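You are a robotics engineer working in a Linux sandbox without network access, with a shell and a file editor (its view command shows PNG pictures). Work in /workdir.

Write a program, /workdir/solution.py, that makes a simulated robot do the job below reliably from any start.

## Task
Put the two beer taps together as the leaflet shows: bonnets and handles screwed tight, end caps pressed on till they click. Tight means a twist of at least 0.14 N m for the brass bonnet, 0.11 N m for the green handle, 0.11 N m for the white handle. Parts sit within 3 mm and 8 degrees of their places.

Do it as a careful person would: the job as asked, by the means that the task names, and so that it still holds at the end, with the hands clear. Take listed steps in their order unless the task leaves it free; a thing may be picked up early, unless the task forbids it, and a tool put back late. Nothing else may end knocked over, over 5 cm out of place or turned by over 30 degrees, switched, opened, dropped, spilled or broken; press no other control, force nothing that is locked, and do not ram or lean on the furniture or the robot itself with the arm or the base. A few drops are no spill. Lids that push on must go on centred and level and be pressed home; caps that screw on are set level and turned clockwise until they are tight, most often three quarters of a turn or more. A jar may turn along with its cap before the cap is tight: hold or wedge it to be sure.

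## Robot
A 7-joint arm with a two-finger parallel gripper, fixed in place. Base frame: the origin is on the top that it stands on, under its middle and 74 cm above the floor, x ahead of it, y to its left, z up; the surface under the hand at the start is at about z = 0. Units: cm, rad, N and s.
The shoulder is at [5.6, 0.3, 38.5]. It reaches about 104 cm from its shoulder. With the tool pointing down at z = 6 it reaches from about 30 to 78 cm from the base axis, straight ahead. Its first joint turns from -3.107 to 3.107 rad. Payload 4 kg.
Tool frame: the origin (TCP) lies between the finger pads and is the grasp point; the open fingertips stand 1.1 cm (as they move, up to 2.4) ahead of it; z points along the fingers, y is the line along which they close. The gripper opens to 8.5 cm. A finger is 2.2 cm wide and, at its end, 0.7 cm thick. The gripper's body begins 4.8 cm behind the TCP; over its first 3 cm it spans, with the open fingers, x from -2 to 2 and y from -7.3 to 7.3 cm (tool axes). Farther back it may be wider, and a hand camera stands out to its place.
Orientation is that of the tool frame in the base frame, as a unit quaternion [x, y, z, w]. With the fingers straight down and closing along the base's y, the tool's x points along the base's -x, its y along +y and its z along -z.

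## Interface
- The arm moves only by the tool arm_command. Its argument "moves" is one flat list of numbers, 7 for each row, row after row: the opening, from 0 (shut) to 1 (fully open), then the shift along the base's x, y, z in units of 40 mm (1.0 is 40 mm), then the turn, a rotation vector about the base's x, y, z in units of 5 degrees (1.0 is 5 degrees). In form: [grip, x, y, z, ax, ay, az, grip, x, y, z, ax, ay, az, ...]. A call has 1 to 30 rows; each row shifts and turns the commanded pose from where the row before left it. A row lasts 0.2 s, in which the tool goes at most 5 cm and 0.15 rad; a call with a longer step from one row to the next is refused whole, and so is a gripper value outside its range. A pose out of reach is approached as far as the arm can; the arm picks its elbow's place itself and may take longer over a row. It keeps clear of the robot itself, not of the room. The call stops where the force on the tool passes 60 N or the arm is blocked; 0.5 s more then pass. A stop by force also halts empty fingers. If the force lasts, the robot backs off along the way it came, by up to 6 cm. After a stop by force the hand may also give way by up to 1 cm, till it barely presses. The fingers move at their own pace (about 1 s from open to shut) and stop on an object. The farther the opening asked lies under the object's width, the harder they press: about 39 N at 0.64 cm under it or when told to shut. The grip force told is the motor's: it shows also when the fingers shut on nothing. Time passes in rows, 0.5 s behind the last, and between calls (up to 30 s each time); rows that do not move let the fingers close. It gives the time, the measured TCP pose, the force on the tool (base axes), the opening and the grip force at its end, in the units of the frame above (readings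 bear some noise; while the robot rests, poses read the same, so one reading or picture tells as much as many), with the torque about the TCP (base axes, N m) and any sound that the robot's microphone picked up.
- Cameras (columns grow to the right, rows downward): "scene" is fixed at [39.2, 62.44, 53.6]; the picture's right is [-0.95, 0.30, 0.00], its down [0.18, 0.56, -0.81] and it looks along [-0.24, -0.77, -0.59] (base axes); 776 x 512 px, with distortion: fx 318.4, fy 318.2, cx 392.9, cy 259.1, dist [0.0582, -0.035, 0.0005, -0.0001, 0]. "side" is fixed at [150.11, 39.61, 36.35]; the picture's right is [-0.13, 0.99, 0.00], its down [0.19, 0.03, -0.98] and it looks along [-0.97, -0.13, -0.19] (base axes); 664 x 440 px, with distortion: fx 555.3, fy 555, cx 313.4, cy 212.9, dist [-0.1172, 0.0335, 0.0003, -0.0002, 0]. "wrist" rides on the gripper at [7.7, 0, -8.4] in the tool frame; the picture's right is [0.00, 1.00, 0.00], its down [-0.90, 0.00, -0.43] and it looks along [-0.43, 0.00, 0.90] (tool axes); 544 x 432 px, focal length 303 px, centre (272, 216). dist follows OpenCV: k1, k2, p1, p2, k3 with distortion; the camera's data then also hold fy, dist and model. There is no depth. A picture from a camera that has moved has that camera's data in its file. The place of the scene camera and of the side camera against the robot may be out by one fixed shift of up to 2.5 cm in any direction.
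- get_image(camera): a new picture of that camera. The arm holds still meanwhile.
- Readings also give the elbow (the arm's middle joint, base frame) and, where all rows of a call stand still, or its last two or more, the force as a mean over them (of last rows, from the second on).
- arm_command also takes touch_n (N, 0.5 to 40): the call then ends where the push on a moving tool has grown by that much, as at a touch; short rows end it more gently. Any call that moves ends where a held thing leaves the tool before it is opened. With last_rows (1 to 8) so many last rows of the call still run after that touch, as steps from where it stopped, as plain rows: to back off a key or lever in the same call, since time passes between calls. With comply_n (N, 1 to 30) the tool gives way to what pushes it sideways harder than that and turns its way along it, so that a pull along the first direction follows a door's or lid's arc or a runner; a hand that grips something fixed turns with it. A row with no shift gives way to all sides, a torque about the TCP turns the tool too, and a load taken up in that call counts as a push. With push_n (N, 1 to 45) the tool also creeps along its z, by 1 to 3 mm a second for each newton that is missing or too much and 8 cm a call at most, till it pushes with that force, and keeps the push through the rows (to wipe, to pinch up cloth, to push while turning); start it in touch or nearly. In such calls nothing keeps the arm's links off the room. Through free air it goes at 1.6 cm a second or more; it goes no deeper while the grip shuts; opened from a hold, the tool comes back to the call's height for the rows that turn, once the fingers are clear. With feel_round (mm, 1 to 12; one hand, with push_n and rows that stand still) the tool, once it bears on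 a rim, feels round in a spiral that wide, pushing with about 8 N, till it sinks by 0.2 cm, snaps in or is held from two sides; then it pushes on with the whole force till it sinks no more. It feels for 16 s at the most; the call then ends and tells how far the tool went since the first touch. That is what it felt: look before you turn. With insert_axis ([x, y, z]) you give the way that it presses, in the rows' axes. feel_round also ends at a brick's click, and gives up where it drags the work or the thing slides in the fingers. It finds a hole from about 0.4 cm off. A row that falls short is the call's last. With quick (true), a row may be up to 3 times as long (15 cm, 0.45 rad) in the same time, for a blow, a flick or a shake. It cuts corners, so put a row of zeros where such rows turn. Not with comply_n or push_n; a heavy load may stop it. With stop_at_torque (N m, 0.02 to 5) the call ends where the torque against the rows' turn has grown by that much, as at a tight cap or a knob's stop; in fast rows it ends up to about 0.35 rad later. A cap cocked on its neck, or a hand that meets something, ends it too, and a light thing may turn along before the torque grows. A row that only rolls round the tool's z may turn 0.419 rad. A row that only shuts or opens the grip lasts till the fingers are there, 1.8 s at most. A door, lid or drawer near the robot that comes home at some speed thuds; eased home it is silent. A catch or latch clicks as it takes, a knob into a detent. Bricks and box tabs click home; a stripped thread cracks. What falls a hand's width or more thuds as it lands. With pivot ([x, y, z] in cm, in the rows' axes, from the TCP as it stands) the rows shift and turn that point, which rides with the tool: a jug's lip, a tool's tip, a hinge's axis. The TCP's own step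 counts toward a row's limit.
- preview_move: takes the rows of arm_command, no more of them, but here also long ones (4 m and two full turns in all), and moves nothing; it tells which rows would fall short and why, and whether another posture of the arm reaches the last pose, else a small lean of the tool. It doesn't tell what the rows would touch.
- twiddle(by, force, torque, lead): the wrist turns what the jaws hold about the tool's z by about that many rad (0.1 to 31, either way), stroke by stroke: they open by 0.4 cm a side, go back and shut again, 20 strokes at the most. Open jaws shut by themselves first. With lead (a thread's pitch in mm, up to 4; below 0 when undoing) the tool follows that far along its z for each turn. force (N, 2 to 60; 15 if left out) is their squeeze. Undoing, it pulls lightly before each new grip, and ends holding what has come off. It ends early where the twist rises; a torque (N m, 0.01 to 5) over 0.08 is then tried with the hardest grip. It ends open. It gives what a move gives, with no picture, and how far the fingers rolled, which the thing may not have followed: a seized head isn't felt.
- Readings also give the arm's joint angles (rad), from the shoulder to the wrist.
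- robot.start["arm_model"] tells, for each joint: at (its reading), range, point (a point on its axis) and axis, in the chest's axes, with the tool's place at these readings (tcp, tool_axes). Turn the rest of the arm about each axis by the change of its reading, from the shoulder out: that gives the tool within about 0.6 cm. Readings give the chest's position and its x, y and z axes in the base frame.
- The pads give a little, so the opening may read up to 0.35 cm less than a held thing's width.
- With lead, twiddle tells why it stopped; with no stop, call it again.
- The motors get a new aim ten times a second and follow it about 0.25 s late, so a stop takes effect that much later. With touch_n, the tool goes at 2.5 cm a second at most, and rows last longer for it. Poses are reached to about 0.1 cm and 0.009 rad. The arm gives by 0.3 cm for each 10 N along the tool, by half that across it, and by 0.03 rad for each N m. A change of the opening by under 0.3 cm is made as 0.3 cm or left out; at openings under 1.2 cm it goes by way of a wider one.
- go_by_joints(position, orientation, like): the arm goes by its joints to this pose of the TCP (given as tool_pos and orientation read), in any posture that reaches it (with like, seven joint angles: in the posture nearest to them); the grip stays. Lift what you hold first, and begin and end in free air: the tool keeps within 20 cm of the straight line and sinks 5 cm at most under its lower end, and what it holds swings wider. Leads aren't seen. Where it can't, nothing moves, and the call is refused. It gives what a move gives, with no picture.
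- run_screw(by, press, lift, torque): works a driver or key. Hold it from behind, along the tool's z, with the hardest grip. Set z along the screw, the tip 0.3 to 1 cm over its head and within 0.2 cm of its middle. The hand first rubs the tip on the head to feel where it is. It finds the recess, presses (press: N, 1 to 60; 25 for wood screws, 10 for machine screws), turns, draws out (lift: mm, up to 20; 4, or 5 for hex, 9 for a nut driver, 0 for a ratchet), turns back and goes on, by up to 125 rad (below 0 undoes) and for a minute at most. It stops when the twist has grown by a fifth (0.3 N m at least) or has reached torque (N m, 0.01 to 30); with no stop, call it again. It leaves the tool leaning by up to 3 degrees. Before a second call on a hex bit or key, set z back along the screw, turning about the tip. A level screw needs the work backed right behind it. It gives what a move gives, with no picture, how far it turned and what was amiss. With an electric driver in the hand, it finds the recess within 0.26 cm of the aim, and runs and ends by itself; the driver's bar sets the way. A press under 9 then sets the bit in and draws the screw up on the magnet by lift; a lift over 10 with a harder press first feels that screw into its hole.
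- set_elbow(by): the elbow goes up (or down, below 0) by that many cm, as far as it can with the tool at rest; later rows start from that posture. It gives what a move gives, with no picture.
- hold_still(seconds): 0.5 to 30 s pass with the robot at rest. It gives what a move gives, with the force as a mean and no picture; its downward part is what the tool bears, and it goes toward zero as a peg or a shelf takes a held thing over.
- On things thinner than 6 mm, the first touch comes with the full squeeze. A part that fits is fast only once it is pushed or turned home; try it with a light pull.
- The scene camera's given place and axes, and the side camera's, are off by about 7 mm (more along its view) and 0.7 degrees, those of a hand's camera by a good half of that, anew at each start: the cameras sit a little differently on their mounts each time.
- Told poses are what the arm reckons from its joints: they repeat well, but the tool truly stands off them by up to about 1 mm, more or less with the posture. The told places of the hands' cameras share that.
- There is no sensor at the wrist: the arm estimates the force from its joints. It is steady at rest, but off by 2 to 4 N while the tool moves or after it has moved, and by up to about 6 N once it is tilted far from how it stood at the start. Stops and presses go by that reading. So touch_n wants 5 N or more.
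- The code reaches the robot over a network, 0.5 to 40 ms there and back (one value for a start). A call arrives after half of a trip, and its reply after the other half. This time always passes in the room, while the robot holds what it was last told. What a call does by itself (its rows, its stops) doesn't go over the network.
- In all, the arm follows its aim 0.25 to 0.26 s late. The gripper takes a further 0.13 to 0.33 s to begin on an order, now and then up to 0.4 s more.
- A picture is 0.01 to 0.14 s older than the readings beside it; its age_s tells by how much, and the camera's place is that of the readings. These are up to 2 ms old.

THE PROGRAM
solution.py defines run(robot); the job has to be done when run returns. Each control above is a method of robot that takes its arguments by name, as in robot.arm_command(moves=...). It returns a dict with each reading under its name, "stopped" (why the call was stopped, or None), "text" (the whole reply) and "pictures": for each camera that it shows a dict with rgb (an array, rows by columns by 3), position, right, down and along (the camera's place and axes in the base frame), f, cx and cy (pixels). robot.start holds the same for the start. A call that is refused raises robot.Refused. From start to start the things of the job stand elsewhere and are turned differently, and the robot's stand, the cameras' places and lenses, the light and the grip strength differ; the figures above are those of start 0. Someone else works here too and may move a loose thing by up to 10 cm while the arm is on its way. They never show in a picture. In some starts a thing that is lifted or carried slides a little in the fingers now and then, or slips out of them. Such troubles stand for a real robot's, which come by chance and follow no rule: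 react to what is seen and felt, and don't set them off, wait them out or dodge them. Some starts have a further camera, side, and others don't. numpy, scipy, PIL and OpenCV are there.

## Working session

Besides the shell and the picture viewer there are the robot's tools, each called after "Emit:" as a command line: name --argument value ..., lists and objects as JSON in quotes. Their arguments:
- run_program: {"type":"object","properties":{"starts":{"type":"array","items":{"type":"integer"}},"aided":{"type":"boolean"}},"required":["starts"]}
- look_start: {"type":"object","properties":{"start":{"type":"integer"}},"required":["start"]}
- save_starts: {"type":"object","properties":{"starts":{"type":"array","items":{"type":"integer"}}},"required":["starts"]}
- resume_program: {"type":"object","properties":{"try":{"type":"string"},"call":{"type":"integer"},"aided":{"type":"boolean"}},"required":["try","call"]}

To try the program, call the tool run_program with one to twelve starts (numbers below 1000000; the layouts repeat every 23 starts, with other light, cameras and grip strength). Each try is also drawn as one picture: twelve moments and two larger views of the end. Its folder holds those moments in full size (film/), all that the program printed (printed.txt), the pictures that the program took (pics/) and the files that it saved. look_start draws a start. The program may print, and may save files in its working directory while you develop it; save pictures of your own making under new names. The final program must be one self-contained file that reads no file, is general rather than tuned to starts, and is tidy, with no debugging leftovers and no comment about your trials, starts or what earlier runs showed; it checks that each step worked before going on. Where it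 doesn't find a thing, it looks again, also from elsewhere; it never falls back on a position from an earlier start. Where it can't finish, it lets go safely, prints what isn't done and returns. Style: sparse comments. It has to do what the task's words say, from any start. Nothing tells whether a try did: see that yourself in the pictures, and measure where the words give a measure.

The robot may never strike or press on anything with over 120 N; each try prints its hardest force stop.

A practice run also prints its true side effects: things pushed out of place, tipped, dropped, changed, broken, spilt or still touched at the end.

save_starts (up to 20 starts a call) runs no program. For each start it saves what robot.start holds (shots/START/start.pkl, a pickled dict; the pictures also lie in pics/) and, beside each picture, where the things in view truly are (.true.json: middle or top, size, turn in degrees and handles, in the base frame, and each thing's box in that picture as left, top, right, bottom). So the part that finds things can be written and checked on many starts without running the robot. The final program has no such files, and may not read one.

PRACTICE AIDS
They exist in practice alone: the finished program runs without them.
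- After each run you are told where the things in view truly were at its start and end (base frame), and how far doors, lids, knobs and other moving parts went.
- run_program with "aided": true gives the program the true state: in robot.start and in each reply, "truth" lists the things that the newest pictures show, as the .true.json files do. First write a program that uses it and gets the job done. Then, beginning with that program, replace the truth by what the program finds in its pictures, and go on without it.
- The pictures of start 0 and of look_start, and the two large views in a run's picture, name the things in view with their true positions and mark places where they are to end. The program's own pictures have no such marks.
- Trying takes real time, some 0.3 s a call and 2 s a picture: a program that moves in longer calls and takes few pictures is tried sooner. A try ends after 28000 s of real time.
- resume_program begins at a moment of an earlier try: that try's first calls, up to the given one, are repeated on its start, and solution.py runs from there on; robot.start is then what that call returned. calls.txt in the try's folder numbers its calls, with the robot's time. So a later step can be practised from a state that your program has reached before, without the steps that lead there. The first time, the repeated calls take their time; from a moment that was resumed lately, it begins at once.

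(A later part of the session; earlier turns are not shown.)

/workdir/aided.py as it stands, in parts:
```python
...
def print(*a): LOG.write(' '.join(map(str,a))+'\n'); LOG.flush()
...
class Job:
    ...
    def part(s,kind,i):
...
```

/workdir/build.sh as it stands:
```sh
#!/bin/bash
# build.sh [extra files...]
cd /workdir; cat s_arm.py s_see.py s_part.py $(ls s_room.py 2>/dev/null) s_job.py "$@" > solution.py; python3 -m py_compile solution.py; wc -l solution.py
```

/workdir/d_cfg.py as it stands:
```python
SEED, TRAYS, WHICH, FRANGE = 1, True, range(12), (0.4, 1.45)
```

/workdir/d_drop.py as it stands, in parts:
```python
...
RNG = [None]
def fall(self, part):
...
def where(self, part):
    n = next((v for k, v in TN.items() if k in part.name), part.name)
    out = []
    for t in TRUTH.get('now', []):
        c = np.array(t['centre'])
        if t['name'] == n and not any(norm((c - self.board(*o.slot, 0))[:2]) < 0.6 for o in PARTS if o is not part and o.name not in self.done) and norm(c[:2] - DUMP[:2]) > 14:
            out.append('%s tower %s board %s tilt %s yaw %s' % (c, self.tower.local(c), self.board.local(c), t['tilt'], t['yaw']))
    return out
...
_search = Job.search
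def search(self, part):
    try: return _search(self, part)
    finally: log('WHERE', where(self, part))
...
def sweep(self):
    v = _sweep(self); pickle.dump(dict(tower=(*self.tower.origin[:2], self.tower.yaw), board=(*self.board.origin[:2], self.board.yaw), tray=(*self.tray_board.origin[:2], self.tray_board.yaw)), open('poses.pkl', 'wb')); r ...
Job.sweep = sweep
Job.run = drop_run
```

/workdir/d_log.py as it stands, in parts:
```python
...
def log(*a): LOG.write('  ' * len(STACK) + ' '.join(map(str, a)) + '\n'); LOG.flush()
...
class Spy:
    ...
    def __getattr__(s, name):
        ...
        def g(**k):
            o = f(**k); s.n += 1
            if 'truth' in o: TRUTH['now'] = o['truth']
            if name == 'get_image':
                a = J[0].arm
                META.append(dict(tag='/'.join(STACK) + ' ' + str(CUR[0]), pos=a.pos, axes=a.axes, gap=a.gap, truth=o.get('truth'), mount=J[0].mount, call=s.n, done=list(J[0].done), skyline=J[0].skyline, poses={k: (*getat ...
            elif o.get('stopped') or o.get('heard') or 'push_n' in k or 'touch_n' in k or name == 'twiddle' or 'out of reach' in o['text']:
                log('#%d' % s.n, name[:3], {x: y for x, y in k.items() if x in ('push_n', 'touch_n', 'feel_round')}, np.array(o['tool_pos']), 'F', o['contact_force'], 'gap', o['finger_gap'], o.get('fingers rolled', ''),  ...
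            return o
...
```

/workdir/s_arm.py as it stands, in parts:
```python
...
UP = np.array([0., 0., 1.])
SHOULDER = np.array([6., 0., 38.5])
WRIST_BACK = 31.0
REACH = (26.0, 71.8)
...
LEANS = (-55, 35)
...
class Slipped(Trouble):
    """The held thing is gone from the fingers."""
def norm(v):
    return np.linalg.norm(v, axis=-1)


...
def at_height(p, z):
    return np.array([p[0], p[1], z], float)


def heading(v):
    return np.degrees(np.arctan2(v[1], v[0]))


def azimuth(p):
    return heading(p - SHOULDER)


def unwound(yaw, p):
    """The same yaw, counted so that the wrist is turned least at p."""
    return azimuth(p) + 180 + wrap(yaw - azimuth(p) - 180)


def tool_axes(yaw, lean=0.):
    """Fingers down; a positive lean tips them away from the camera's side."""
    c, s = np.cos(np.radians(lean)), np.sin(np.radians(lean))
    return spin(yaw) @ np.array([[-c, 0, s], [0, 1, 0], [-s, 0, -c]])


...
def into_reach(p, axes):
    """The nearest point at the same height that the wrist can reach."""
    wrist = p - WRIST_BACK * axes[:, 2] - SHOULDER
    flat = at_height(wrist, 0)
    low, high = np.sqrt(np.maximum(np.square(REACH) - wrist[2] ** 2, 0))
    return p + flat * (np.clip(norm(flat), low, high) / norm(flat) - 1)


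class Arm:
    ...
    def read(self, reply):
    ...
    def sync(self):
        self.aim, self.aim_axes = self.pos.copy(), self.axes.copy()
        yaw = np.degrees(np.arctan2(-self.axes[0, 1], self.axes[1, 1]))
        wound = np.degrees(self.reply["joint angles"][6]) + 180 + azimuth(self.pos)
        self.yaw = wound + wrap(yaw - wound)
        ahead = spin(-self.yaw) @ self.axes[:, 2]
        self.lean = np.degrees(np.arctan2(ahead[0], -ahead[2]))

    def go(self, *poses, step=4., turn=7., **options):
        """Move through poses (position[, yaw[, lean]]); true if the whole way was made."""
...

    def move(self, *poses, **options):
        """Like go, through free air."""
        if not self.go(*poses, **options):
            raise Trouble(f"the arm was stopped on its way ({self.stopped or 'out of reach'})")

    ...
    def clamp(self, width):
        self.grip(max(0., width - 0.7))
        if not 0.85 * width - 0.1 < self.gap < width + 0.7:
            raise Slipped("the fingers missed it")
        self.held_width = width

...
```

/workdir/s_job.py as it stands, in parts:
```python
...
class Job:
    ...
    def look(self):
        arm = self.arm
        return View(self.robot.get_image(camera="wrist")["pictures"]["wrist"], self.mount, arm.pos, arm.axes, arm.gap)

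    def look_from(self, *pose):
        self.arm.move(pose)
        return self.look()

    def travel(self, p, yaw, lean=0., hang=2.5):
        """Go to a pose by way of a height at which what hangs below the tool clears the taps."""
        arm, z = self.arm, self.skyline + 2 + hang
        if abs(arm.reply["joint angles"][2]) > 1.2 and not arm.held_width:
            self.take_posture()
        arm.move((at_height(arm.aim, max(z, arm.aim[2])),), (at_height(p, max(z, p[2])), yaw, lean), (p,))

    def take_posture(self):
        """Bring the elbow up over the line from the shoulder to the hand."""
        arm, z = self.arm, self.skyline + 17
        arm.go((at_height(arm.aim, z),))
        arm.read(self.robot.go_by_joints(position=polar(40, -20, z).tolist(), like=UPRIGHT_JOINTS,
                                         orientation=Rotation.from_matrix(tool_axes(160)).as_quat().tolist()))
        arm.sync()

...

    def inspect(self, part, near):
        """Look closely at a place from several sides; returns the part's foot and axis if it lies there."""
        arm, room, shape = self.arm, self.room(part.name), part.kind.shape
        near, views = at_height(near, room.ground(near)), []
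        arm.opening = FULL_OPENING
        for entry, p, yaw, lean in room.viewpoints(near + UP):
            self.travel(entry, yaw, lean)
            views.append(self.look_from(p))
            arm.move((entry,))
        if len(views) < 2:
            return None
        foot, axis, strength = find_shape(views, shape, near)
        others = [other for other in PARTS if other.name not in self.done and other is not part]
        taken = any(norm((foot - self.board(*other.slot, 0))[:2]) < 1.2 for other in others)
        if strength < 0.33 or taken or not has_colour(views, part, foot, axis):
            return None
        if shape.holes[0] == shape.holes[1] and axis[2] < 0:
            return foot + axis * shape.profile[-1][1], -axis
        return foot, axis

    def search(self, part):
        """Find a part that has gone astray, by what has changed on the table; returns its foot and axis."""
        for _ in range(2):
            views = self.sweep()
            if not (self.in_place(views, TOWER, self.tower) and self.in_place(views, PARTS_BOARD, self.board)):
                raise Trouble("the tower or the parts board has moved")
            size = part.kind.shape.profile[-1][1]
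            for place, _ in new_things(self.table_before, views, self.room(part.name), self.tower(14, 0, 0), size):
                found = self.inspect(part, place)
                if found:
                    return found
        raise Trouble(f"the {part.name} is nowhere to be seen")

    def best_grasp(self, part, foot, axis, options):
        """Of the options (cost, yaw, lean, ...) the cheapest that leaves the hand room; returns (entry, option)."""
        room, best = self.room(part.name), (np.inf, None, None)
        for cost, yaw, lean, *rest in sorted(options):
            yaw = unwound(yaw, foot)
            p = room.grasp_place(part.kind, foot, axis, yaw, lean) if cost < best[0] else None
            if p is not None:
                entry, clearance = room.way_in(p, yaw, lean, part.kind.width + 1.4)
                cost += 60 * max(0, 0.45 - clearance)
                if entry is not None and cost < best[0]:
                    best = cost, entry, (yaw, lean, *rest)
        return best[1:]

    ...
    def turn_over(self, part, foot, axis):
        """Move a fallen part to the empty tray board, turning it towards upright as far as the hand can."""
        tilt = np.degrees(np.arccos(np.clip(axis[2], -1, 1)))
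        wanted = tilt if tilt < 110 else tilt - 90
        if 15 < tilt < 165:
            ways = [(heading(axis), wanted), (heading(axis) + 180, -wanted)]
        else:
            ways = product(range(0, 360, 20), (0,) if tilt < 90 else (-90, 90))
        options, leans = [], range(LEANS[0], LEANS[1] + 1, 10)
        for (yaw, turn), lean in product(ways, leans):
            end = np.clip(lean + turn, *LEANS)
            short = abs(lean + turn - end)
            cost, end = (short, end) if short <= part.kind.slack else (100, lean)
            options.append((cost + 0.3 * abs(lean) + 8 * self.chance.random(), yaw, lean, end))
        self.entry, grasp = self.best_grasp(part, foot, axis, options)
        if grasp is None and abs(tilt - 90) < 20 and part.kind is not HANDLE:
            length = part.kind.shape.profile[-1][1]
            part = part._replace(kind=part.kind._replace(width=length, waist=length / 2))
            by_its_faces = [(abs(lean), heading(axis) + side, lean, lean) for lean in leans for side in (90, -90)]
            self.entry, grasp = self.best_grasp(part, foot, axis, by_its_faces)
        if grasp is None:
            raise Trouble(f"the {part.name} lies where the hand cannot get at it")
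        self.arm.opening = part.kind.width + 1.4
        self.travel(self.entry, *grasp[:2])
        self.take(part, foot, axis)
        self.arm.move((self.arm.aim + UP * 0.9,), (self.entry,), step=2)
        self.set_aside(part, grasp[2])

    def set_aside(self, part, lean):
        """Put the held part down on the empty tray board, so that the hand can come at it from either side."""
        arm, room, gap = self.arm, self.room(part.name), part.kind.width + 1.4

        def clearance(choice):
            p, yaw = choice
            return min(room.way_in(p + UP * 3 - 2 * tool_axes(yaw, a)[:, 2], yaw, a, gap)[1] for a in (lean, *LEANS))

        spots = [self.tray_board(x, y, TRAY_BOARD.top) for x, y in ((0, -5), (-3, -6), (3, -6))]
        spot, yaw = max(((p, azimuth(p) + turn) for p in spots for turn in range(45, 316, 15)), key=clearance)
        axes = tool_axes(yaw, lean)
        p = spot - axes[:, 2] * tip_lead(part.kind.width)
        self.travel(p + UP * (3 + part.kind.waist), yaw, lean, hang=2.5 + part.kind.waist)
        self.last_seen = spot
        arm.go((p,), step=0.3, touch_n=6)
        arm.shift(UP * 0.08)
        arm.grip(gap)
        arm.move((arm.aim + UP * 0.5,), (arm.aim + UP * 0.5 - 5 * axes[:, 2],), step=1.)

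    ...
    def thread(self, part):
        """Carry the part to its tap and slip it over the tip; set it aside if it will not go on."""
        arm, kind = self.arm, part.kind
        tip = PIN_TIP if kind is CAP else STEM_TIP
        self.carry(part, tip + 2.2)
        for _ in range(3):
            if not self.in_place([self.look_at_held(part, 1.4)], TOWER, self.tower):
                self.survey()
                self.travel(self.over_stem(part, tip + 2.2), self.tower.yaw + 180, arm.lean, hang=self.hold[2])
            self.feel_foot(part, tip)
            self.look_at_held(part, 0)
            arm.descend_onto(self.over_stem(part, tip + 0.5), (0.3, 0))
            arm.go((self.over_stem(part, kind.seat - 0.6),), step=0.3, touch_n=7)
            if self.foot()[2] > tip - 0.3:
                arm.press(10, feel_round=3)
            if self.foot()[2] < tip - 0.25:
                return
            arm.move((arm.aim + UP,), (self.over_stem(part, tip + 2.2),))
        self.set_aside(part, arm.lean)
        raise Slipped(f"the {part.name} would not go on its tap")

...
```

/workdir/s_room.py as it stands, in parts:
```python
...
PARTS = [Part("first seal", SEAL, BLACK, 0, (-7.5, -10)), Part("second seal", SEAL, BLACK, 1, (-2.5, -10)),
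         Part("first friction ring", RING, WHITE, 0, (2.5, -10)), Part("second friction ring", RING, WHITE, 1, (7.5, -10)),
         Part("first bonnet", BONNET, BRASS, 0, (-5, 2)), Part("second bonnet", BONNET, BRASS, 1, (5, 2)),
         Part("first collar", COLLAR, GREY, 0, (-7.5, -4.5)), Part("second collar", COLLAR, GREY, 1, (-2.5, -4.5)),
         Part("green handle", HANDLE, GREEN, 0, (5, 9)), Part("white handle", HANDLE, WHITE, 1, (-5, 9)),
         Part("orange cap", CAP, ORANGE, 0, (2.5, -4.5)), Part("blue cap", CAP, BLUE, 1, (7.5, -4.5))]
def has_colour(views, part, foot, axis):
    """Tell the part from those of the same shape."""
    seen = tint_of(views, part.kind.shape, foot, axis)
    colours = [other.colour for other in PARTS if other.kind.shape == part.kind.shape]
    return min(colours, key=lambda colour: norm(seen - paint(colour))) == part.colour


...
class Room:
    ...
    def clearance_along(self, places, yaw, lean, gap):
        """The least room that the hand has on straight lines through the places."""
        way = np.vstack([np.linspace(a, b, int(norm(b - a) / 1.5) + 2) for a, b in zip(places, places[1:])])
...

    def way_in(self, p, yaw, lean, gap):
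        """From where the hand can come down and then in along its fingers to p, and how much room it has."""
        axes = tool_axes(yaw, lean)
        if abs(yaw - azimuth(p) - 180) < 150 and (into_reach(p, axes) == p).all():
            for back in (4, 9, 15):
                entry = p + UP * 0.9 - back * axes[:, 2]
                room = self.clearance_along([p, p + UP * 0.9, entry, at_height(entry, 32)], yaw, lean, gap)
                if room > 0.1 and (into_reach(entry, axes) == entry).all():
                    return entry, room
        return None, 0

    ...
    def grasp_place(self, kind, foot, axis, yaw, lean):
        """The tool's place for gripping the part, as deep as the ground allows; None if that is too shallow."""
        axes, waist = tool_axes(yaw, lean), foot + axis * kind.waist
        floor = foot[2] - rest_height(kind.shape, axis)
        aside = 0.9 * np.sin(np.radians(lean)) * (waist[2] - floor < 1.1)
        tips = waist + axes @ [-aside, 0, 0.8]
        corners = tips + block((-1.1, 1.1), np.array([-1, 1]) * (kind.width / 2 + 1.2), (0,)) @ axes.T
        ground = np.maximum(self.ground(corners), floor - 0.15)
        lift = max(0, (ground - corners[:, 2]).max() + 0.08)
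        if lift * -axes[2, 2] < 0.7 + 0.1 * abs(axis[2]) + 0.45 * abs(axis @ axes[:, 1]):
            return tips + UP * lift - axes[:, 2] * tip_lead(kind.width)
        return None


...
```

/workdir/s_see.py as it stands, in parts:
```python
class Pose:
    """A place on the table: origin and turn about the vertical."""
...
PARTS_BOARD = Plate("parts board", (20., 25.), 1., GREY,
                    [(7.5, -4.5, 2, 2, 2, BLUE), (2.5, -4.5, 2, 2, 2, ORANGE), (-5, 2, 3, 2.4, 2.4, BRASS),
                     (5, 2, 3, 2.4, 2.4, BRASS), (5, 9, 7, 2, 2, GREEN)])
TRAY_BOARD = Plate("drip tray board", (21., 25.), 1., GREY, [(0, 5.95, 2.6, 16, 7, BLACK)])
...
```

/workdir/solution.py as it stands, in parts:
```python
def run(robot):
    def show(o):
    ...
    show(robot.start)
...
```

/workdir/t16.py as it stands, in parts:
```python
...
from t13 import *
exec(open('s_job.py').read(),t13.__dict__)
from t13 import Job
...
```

```bash
cd /workdir && python3 - <<'E'
s=open('s_arm.py').read()
s=s.replace("if not 0.85 * width - 0.1 < self.gap < width + 0.7:","if not max(0.13, width - 0.52) < self.gap < width + 0.7:")
s=s.replace('''    def move(self, *poses, **options):
        """Like go, through free air."""
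        if not self.go(*poses, **options):
''','''    def move(self, *poses, roughly=False, **options):
        """Like go, through free air; roughly lets it fall short where the joints end."""
        if not self.go(*poses, **options) and (self.stopped or not roughly):
''')
open('s_arm.py','w').write(s)

s=open('s_room.py').read()
s=s.replace('''        aside = 0.9 * np.sin(np.radians(lean)) * (waist[2] - floor < 1.1)
        tips = waist + axes @ [-aside, 0, 0.8]
''','''        slant, lying = np.sin(np.radians(lean)), norm(axis[:2])
        aside, depth = (0.9 - 0.55 * lying) * slant * (waist[2] - floor < 1.1), 0.8 - 0.6 * lying * abs(slant)
        tips = waist + axes @ [-aside, 0, depth]
''')
s=s.replace("if lift * -axes[2, 2] < 0.7 + 0.1 * abs(axis[2]) + 0.45 * abs(axis @ axes[:, 1]):","if lift * -axes[2, 2] < depth - 0.1 * lying + 0.45 * abs(axis @ axes[:, 1]):")
s=s.replace('''        if abs(yaw - azimuth(p) - 180) < 150 and (into_reach(p, axes) == p).all():
''','''        wrist = p - WRIST_BACK * axes[:, 2]
        unfolded = norm((wrist - SHOULDER)[:2]) > 20 - 0.14 * min(lean, 0)
        if abs(yaw - azimuth(wrist) - 180) < 150 and unfolded and (into_reach(p, axes) == p).all():
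''')
open('s_room.py','w').write(s)

s=open('s_job.py').read()
s=s.replace('''        self.arm.move(pose)
        return self.look()''','''        self.arm.move(pose, roughly=True)
        return self.look()''')
s=s.replace('''    def travel(self, p, yaw, lean=0., hang=2.5):''','''    def travel(self, p, yaw, lean=0., hang=2.5, roughly=False):''')
s=s.replace('''        if abs(arm.reply["joint angles"][2]) > 1.2 and not arm.held_width:
            self.take_posture()
        arm.move((at_height(arm.aim, max(z, arm.aim[2])),), (at_height(p, max(z, p[2])), yaw, lean), (p,))
''','''        arm.move((at_height(arm.aim, max(z, arm.aim[2])),), roughly=True)
        if abs(arm.reply["joint angles"][2]) > 1.2 and not arm.held_width:
            self.take_posture()
        arm.move((at_height(p, max(z, p[2])), yaw, lean), roughly=True)
        if abs(arm.reply["joint angles"][2]) > 0.5:
            arm.read(self.robot.set_elbow(by=20))
            arm.sync()
        arm.move((at_height(p, max(z, p[2])), yaw, lean), (p,), roughly=roughly)
''')
s=s.replace('''            self.travel(entry, yaw, lean)
            views.append(self.look_from(p))
            arm.move((entry,))
''','''            self.travel(entry, yaw, lean, roughly=True)
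            views.append(self.look_from(p))
            arm.move((entry,), roughly=True)
''')
s=s.replace('''    def inspect(self, part, near):''','''    def inspect(self, part, near, least=0.25):''')
old=s[s.index("        others = [other for other in PARTS if other.name not in self.done and other is not part]"):s.index("    def search(")]
s=s.replace(old,'''        if shape.holes[0] == shape.holes[1] and axis[2] < 0:
            foot, axis = foot + axis * shape.profile[-1][1], -axis
        others = [other for other in PARTS if other.name not in self.done and other is not part]
        is_another = any(norm(foot - self.board(*other.slot, PARTS_BOARD.top)) < 1.1 for other in others)
        return (foot, axis) if strength > least and not is_another and has_colour(views, part, foot, axis) else None

''')
s=s.replace('''        for _ in range(2):
            views = self.sweep()''','''        for least in (0.25, 0.12):
            views = self.sweep()''').replace("found = self.inspect(part, place)","found = self.inspect(part, place, least)")
s=s.replace('''                cost += 60 * max(0, 0.45 - clearance)
''','''                cost += 60 * max(0, 0.45 - min(clearance, room.clearance_along([p, p], yaw, lean, part.kind.width)))
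''')
old=s[s.index("        self.set_aside(part, grasp[2])"):s.index("        axes = tool_axes(yaw, lean)\n        p = spot - axes")]
s=s.replace(old,'''        self.set_aside(part, grasp[2], axis @ self.arm.axes)

    def set_aside(self, part, lean, held_axis):
        """Put the held part down on the empty tray board, so that the hand can next come at it from its top."""
        arm, room, gap = self.arm, self.room(part.name), part.kind.width + 1.4

        def ease(choice):
            spot, yaw = choice
            top = heading(tool_axes(yaw, lean) @ held_axis)
            now, *after = (min(0.6, room.way_in(spot + UP - 2 * tool_axes(*pose)[:, 2], *pose, gap)[1]) for pose in (
                (yaw, lean), (unwound(top, spot), LEANS[0]), (unwound(top + 180, spot), LEANS[1])))
            return 3 * now + max(after) - 0.001 * abs(yaw - azimuth(spot) - 180) + 0.05 * self.chance.random()

        spots = [self.tray_board(x, y, TRAY_BOARD.top) for x, y in ((0, -5), (-3, -6), (3, -6))]
        spot, yaw = max(((p, azimuth(p) + turn) for p in spots for turn in range(45, 316, 15)), key=ease)
''')
s=s.replace("self.set_aside(part, arm.lean)","self.set_aside(part, arm.lean, UP @ arm.axes)")
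open('s_job.py','w').write(s)
s=open('d_log.py').read()
s=s.replace("'OUT OF REACH' if 'out of reach' in o['text'] else '')","('OUT OF REACH ' + o['text'].split('out of reach')[1].split('\\n')[0][34:130] + str(o['joint angles'])) if 'out of reach' in o['text'] and name != 'set_elbow' else '')")
s=s.replace("elif o.get('stopped') or","elif name == 'set_elbow': log('#%d elbow' % s.n, o['joint angles'])\n            elif o.get('stopped') or")
open('d_log.py','w').write(s)
E
cat > d_nat.py <<'E'


# ---- dev: natural flow with one deliberate drop per chosen part ----
_carry, GONE = Job.carry, set()
def carry(self, part, z):
    if RNG[0] is None: RNG[0] = np.random.default_rng(int(abs(self.tower.origin[0] * 1000)) + SEED)
    if PARTS.index(part) in WHICH and part.name not in GONE:
        GONE.add(part.name); fall(self, part); self.look(); log('WHERE', where(self, part))
        raise Slipped('let fall')
    return _carry(self, part, z)
Job.carry, Job.run = carry, REAL_RUN
E
sed -i 's/^Job.run = drop_run/REAL_RUN, Job.run = Job.run, drop_run/' d_drop.py
echo "SEED, TRAYS, WHICH, FRANGE = 2, True, (0,1,2,4,6,7,10,11), (0.6, 1.35)" > d_cfg.py; ./build.sh d_log.py d_drop.py d_cfg.py d_nat.py; OMP_NUM_THREADS=1 python3 t16.py | grep None | wc -l; sed -n 1,60p t12.py
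```

```text
1417 solution.py
13
import re,glob,time,numpy as np
exec(open('solution.py').read())
np.set_printoptions(precision=2,suppress=True,linewidth=200)
for f in sorted(glob.glob('runs/027*/log.txt')):
    L=open(f).read()
    T,B,D=[Pose(*map(float,x)) for x in re.findall(r'P\(([-\d.]+) ([-\d.]+) ([-\d.]+)\)',[l for l in L.split('\n') if l.startswith('survey')][0])]
    j=Job.__new__(Job); j.tower,j.board,j.tray_board=T,B,D; j.skyline=22.4; j.done=[]; j.chance=np.random.default_rng(0)
    out=[]; t=time.time()
    for part in PARTS:
        foot=B(*part.slot,1)
        options = [(0.1 * abs(turn) + abs(lean) + j.chance.random(), azimuth(foot) + 180 + turn, lean) for turn in range(-135, 136, 15) for lean in (0, -4, -8, -13, -19, -25)]
        e,g=j.best_grasp(part,foot,UP,options)
        out.append('%d/%d'%(g[0]-azimuth(foot)-180,g[1]) if g else None); j.done.append(part.name); j.skyline=max(j.skyline,part.kind.seat+part.kind.shape.profile[-1][1])
    room=j.room(); gap=4.4
    def clearance(choice):
        p, yaw = choice
        return min(room.way_in(p + UP * 3 - 2 * tool_axes(yaw, a)[:, 2], yaw, a, gap)[1] for a in LEANS)
    t1=time.time()
    st=[[turn for turn in range(45,316,15) if clearance((p,azimuth(p)+turn))>0] for p in [D(x,y,1) for x,y in ((0,-5),(-3,-6),(3,-6))]]
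    print(f[9:16],*out,'%.1f %.1f'%(t1-t,time.time()-t1)); print('   ',st)
```

```bash
cd /workdir && python3 - <<'E'
s=open('s_room.py').read()
s=s.replace("        unfolded = norm((wrist - SHOULDER)[:2]) > 20 - 0.14 * min(lean, 0)\n","        unfolded = norm((wrist - SHOULDER)[:2]) > 25\n")
open('s_room.py','w').write(s)
E
./build.sh; cat > t12.py <<'E'
import re,glob,time,numpy as np
exec(open('solution.py').read())
np.set_printoptions(precision=2,suppress=True,linewidth=200)
seen=set()
for f in sorted(glob.glob('runs/02[6-9]*/log.txt')+glob.glob('runs/03[0-4]*/log.txt')):
    st=f.split('start')[1].split('/')[0]
    if st in seen: continue
    seen.add(st)
    L=open(f).read()
    T,B,D=[Pose(*map(float,x)) for x in re.findall(r'P\(([-\d.]+) ([-\d.]+) ([-\d.]+)\)',[l for l in L.split('\n') if l.startswith('survey')][0])]
    j=Job.__new__(Job); j.tower,j.board,j.tray_board=T,B,D; j.skyline=30.5; j.done=[]; j.chance=np.random.default_rng(0)
    room=j.room(); gap=4.4; out=[]
    for x,y in ((0,-5),(-3,-6),(3,-6)):
        spot=D(x,y,1)
        ok=lambda yaw,lean: room.way_in(spot+UP-2*tool_axes(yaw,lean)[:,2],unwound(yaw,spot),lean,gap)[1]>0.3
        out.append(' '.join(''.join('#' if ok(azimuth(spot)+t,l) else '.' for t in range(45,316,15)) for l in (-55,0,35)))
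    print(st.rjust(2),out[0],'|',out[2])
E
python3 t12.py
```

```text
1262 solution.py
 0 .#...#.......#####. ################### .#############..##. | .#...........#####. ################### .#############..##.
10 .....#.......#####. ################### .############....#. | .............#####. ################### .###########.......
11 .#...........#####. ################### .#############..##. | .#...........#####. ################### .#############...#.
12 .#...#.......#####. ################### .#############..##. | .#...........#####. ################### .#############..##.
13 .....#.......#####. ################### .############..###. | .....#.......#####. ################### .############....#.
14 .#...........#####. ################### .##############..#. | .#...........#####. ################### .#############...#.
15 .............####.. ################### ..###########...... | .............#####. ################### .###########.......
16 .............#####. ################### .#############..##. | .............#####. ################### .############......
17 .....#.......#####. ################### .#############..##. | .....#.......#####. ################### .############...##.
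18 .#...#.......#####. ################### ..###############.. | .#...........#####. ################### .#################.
19 .....#.......#####. ################### .############....#. | .....#.......#####. ################### .###########.....#.
 1 .#...#.......#####. ################### ..###############.. | .....#.......#####. ################### .############..###.
 2 .##..........#####. ################### .#################. | .##..........#####. ################### .#################.
 3 .#...........#####. ################### .##############..#. | .#...........#####. ################### .#############...#.
 4 .#...#.......#####. ################### .#################. | .#...........#####. ################### .#############..##.
 6 .#...#.......#####. ################### .#################. | .#...#.......#####. ################### .#############..##.
 7 .....#.......#####. ################### ..############..#.. | .............#####. ################### .############......
 9 .....#.......#####. ################### .############....#. | .............#####. ################### .###########.......
```

```bash
cd /workdir && ./build.sh d_log.py d_drop.py d_cfg.py d_nat.py
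```

```text
1417 solution.py
```

Emit:
run_program --starts '[20,21,22]' --aided true

```text
start 20: the program ran to its end; ended at 685 s after 427 calls; force stops 0; side effects: none; picture: runs/036_start20/film.png
truly, at the start (base frame, cm): tap tower middle [48.0, 8.8, 11.2], turned 52.0 degrees; drip pan middle [31.2, -15.2, 2.1], turned 39.0 degrees; drip grid middle [23.3, -5.5, 3.1], turned 39.0 degrees; rubber seal middle [67.5, 18.1, 1.4], turned 45.0 degrees; friction ring middle [74.6, 25.1, 1.4], turned 45.0 degrees; steel collar middle [63.6, 21.9, 1.7], turned 45.0 degrees; rubber seal middle [71.1, 21.6, 1.4], turned 45.0 degrees; friction ring middle [78.1, 28.7, 1.4], turned 45.0 degrees; steel collar middle [67.2, 25.5, 1.7], turned 45.0 degrees; brass bonnet middle [60.8, 28.3, 2.4], turned 45.0 degrees; green handle middle [62.9, 40.3, 5.1], turned 45.0 degrees; orange end cap middle [70.7, 29.0, 1.9], turned 45.0 degrees; brass bonnet middle [67.9, 35.4, 2.4], turned 45.0 degrees; white handle middle [55.8, 33.3, 5.1], turned 45.0 degrees; blue end cap middle [74.2, 32.6, 1.9], turned 45.0 degrees
truly, at the end (base frame, cm): tap tower middle [48.0, 8.8, 11.2], turned 52.0 degrees; drip pan middle [52.5, 5.2, 2.3], turned 53.0 degrees; drip grid middle [52.5, 5.3, 3.8], turned 53.0 degrees; rubber seal middle [38.3, 11.7, 2.1], turned -46.0 degrees; friction ring middle [74.6, 25.1, 1.4], turned 45.0 degrees; steel collar middle [63.6, 22.0, 1.7], turned 45.0 degrees; rubber seal middle [71.1, 21.6, 1.4], turned 45.0 degrees; friction ring middle [78.1, 28.7, 1.4], turned 45.0 degrees; steel collar middle [67.2, 25.5, 1.7], turned 45.0 degrees; brass bonnet middle [60.8, 28.3, 2.4], turned 45.0 degrees; green handle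 middle [62.9, 40.3, 5.1], turned 45.0 degrees; orange end cap middle [70.7, 29.0, 1.9], turned 45.0 degrees; brass bonnet middle [67.9, 35.4, 2.4], turned 45.0 degrees; white handle middle [55.8, 33.3, 5.1], turned 45.0 degrees; blue end cap middle [74.2, 32.6, 1.9], turned 45.0 degrees; orange t-shirt middle [27.9, 31.3, 1.3], its own corners (two of the hem, then the upper outer ends) [[16.6, 32.6, 2.5], [26.8, 42.9, 2.4], [23.3, 29.7, 1.0], [30.0, 34.8, 0.5]], the middle of its top edge [34.3, 25.0, 0.6], 22% lying open
Stopped: the arm was stopped on its way (stopped in row 5: the arm was blocked (forearm on something outside); the commanded pose is now the measured one). Not done: first seal, second seal, first friction ring, second friction ring, first bonnet, second bonnet, first collar, second collar, green handle, white handle, orange cap, blue cap.

start 21: the program ran to its end; ended at 590 s after 353 calls; force stops 0; side effects: none; picture: runs/036_start21/film.png
truly, at the start (base frame, cm): tap tower middle [48.6, 9.0, 11.2], turned 46.0 degrees; drip pan middle [34.7, -10.8, 2.1], turned 46.0 degrees; drip grid middle [25.6, -2.1, 3.1], turned 46.0 degrees; rubber seal middle [65.9, 19.1, 1.4], turned 41.0 degrees; friction ring middle [73.4, 25.7, 1.4], turned 41.0 degrees; steel collar middle [62.3, 23.3, 1.7], turned 41.0 degrees; rubber seal middle [69.7, 22.4, 1.4], turned 41.0 degrees; friction ring middle [77.2, 29.0, 1.4], turned 41.0 degrees; steel collar middle [66.0, 26.5, 1.7], turned 41.0 degrees; brass bonnet middle [59.9, 29.8, 2.4], turned 41.0 degrees; green handle middle [62.8, 41.6, 5.1], turned 41.0 degrees; orange end cap middle [69.8, 29.8, 1.9], turned 41.0 degrees; brass bonnet middle [67.4, 36.4, 2.4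], turned 41.0 degrees; white handle middle [55.3, 35.1, 5.1], turned 41.0 degrees; blue end cap middle [73.6, 33.1, 1.9], turned 41.0 degrees; left curtain middle [14.2, 59.9, 43.4], slid to 64.46 (shut 0.0, open 80.6)
truly, at the end (base frame, cm): tap tower middle [48.6, 9.0, 11.2], turned 46.0 degrees; drip pan middle [52.9, 5.0, 2.3], turned 46.0 degrees; drip grid middle [53.0, 5.0, 3.8], turned 46.0 degrees; rubber seal middle [55.1, 16.0, 1.6], turned -116.0 degrees; friction ring middle [73.4, 25.7, 1.4], turned 41.0 degrees; steel collar middle [62.3, 23.2, 1.7], turned 41.0 degrees; rubber seal middle [69.7, 22.4, 1.4], turned 41.0 degrees; friction ring middle [77.2, 29.0, 1.4], turned 41.0 degrees; steel collar middle [66.0, 26.5, 1.7], turned 41.0 degrees; brass bonnet middle [59.9, 29.8, 2.4], turned 41.0 degrees; green handle middle [62.8, 41.6, 5.1], turned 41.0 degrees; orange end cap middle [69.8, 29.8, 1.9], turned 41.0 degrees; brass bonnet middle [67.4, 36.4, 2.4], turned 41.0 degrees; white handle middle [55.3, 35.1, 5.1], turned 41.0 degrees; blue end cap middle [73.6, 33.1, 1.9], turned 41.0 degrees; tap parts board middle [64.9, 31.6, 1.1], turned 41.0 degrees
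truly, parts that move: left curtain slides from 0 (shut) to 806 (open) mm: 644.6 at the start, 644.6 to 644.6 on the way, 644.6 at the end
Stopped: the first seal lies where the hand cannot get at it. Not done: first seal, second seal, first friction ring, second friction ring, first bonnet, second bonnet, first collar, second collar, green handle, white handle, orange cap, blue cap.

start 22: the program ran to its end; ended at 1773 s after 989 calls; force stops 0; side effects: none; picture: runs/036_start22/film.png
truly, at the start (base frame, cm): tap tower middle [49.8, 10.5, 11.2], turned 49.0 degrees; drip pan middle [34.0, -9.7, 2.1], turned 44.0 degrees; drip grid middle [25.3, -0.7, 3.1], turned 44.0 degrees; rubber seal middle [66.3, 18.7, 1.4], turned 42.0 degrees; friction ring middle [73.7, 25.4, 1.4], turned 42.0 degrees; steel collar middle [62.6, 22.7, 1.7], turned 42.0 degrees; rubber seal middle [70.0, 22.0, 1.4], turned 42.0 degrees; friction ring middle [77.4, 28.7, 1.4], turned 42.0 degrees; steel collar middle [66.3, 26.1, 1.7], turned 42.0 degrees; brass bonnet middle [60.1, 29.2, 2.4], turned 42.0 degrees; green handle middle [62.8, 41.1, 5.1], turned 42.0 degrees; orange end cap middle [70.0, 29.5, 1.9], turned 42.0 degrees; brass bonnet middle [67.5, 36.0, 2.4], turned 42.0 degrees; white handle middle [55.4, 34.4, 5.1], turned 42.0 degrees; blue end cap middle [73.7, 32.8, 1.9], turned 42.0 degrees; left curtain middle [14.2, 59.9, 43.4], slid to 64.46 (shut 0.0, open 80.6)
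truly, at the end (base frame, cm): tap tower middle [49.8, 10.5, 11.2], turned 49.0 degrees; drip pan middle [54.2, 6.6, 2.3], turned 49.0 degrees; drip grid middle [54.1, 6.7, 3.8], turned 49.0 degrees; rubber seal middle [47.0, 6.4, 18.1], turned 83.0 degrees; friction ring middle [46.9, 6.4, 18.9], turned 119.0 degrees; steel collar middle [51.1, 19.7, 2.1], turned 118.0 degrees; rubber seal middle [53.6, 13.9, 18.1], turned 84.0 degrees; friction ring middle [53.5, 13.9, 18.9], turned 69.0 degrees; steel collar middle [66.3, 26.1, 1.7], turned 42.0 degrees; brass bonnet middle [46.9, 6.4, 18.4], turned 87.0 degrees; green handle middle [62.8, 41.1, 5.1], turned 43.0 degrees; orange end cap middle [70.0, 29.4, 1.9], turned 42.0 degrees; brass bonnet middle [53.5, 13.9, 18.4], turned 49.0 degrees; white handle middle [55.3, 34.4, 5.1], turned 42.0 degrees; blue end cap middle [73.7, 32.8, 1.9], turned 42.0 degrees; orange t-shirt middle [27.9, 31.3, 1.3], its own corners (two of the hem, then the upper outer ends) [[16.6, 32.6, 2.5], [26.8, 42.9, 2.4], [23.3, 29.7, 1.0], [30.0, 34.8, 0.5]], the middle of its top edge [34.3, 25.0, 0.6], 22% lying open
truly, parts that move: left curtain slides from 0 (shut) to 806 (open) mm: 644.6 at the start, 644.6 to 644.6 on the way, 644.6 at the end
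Stopped: the arm was stopped on its way (stopped in row 13: the arm was blocked (forearm on something outside); the commanded pose is now the measured one). Not done: first collar, second collar, green handle, white handle, orange cap, blue cap.
```

```bash
cd /workdir; wc -l s_*.py; cat s_arm.py
```

```text
  174 s_arm.py
  523 s_job.py
  197 s_part.py
  156 s_room.py
  212 s_see.py
 1262 total
"""Assemble the two beer taps as the leaflet shows. Lengths in cm, angles in degrees."""
from collections import namedtuple
from itertools import product

import cv2
import numpy as np
from scipy.optimize import least_squares
from scipy.spatial.transform import Rotation

UP = np.array([0., 0., 1.])
SHOULDER = np.array([6., 0., 38.5])
WRIST_BACK = 31.0
REACH = (26.0, 71.8)
FULL_OPENING = 8.5
LEANS = (-55, 35)
CAMERA = np.array([7.7, 0, -8.4])
UPRIGHT_JOINTS = [-0.35, 0.4, 0., 1.5, 0., 1.3, 0.]


class Trouble(Exception):
    """A step did not work."""


class Slipped(Trouble):
    """The held thing is gone from the fingers."""


def norm(v):
    return np.linalg.norm(v, axis=-1)


def wrap(angle, period=360):
    return (angle + period / 2) % period - period / 2


def spin(yaw):
    c, s = np.cos(np.radians(yaw)), np.sin(np.radians(yaw))
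    return np.array([[c, -s, 0], [s, c, 0], [0, 0, 1]])


def at_height(p, z):
    return np.array([p[0], p[1], z], float)


def heading(v):
    return np.degrees(np.arctan2(v[1], v[0]))


def azimuth(p):
    return heading(p - SHOULDER)


def unwound(yaw, p):
    """The same yaw, counted so that the wrist is turned least at p."""
    return azimuth(p) + 180 + wrap(yaw - azimuth(p) - 180)


def tool_axes(yaw, lean=0.):
    """Fingers down; a positive lean tips them away from the camera's side."""
    c, s = np.cos(np.radians(lean)), np.sin(np.radians(lean))
    return spin(yaw) @ np.array([[-c, 0, s], [0, 1, 0], [-s, 0, -c]])


def tip_lead(gap):
    """How far the fingertips stand ahead of the TCP at this opening."""
    return np.sqrt(32.66 - (gap / 2 - 0.6) ** 2) - 3.315


def into_reach(p, axes):
    """The nearest point at the same height that the wrist can reach."""
    wrist = p - WRIST_BACK * axes[:, 2] - SHOULDER
    flat = at_height(wrist, 0)
    low, high = np.sqrt(np.maximum(np.square(REACH) - wrist[2] ** 2, 0))
    return p + flat * (np.clip(norm(flat), low, high) / norm(flat) - 1)


class Arm:
    """Turns absolute poses (position, yaw, lean) into the robot's relative rows."""

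    def __init__(self, robot):
        self.robot = robot
        self.heard, self.held_width = "", None
        self.read(robot.start)
        self.sync()
        self.opening = min(self.gap, FULL_OPENING)

    def read(self, reply):
        self.reply = reply
        self.pos = np.array(reply["tool_pos"], float)
        self.axes = Rotation.from_quat(reply["orientation"]).as_matrix()
        self.gap = reply["finger_gap"]
        self.force = np.array(reply["contact_force"], float)
        self.stopped = reply["stopped"]
        self.heard += str(reply.get("heard") or "")
        if self.held_width and ("left the tool" in (self.stopped or "") or self.gap < 0.6 * self.held_width):
            self.held_width = None
            self.sync()
            raise Slipped("it slipped out of the fingers")

    def sync(self):
        self.aim, self.aim_axes = self.pos.copy(), self.axes.copy()
        yaw = np.degrees(np.arctan2(-self.axes[0, 1], self.axes[1, 1]))
        wound = np.degrees(self.reply["joint angles"][6]) + 180 + azimuth(self.pos)
        self.yaw = wound + wrap(yaw - wound)
        ahead = spin(-self.yaw) @ self.axes[:, 2]
        self.lean = np.degrees(np.arctan2(ahead[0], -ahead[2]))

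    def go(self, *poses, step=4., turn=7., **options):
        """Move through poses (position[, yaw[, lean]]); true if the whole way was made."""
        way = []
        last = np.array([*self.aim, self.yaw, self.lean])
        for position, *angles in poses:
            goal = np.array([*position, *angles, *last[3 + len(angles):]], float)
            n = int(max(norm((goal - last)[:3]) / step, norm((goal - last)[3:]) / turn) + 0.999) or 1
            way += list(np.linspace(last, goal, n + 1)[1:])
            last = goal
        rows = []
        p0, axes0 = self.aim, self.aim_axes
        for pose in way:
            axes = tool_axes(*pose[3:])
            p = into_reach(pose[:3], axes)
            twist = Rotation.from_matrix(axes @ axes0.T).as_rotvec(degrees=True)
            n = int(max(norm(p - p0) / 4.9, norm(twist) / 8.4)) + 1
            row = [self.opening / FULL_OPENING, *((p - p0) / 4 / n), *(twist / 5 / n)]
            rows += [(row, None)] * (n - 1) + [(row, (p, axes, *pose[3:]))]
            p0, axes0 = p, axes
        for i in range(0, len(rows), 30):
            start = self.aim
            self.read(self.robot.arm_command(moves=[float(x) for row, _ in rows[i:i + 30] for x in row], **options))
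            if self.stopped or "out of reach" in self.reply["text"]:
                self.sync()
                if "lies on the row" in self.reply["text"] and norm(p0 - start) > 0:
                    line = (p0 - start) / norm(p0 - start)
                    self.aim = start + line * ((self.pos - start) @ line)
                    self.aim_axes, self.yaw, self.lean = axes0, *last[3:]
                return False
        self.aim, self.aim_axes, self.yaw, self.lean = p0, axes0, *last[3:]
        if "push_n" in options:
            self.sync()
        return True

    def move(self, *poses, roughly=False, **options):
        """Like go, through free air; roughly lets it fall short where the joints end."""
        if not self.go(*poses, **options) and (self.stopped or not roughly):
            raise Trouble(f"the arm was stopped on its way ({self.stopped or 'out of reach'})")

    def shift(self, by, **options):
        return self.go((self.aim + by,), **options)

    def grip(self, opening):
        self.opening, self.held_width = opening, None
        self.read(self.robot.arm_command(moves=[opening / FULL_OPENING, 0, 0, 0, 0, 0, 0]))
        if self.stopped:
            self.sync()

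    def clamp(self, width):
        self.grip(max(0., width - 0.7))
        if not max(0.13, width - 0.52) < self.gap < width + 0.7:
            raise Slipped("the fingers missed it")
        self.held_width = width

    def press(self, newtons, **options):
        """Push straight down with this force."""
        still = [self.opening / FULL_OPENING, 0, 0, 0, 0, 0, 0]
        self.read(self.robot.arm_command(moves=still * 6, push_n=newtons, insert_axis=[0, 0, -1], **options))
        self.sync()

    def descend_onto(self, p, heights=(0.9, 0.3, 0.)):
        """Come down to p in stages, taking out the sideways following error; false if something is in the way."""
        for height in heights:
            if not self.go((p + UP * height,), step=1., touch_n=10):
                break
            self.aim = at_height(self.pos, self.aim[2])
        return self.pos[2] < p[2] + 0.35
```

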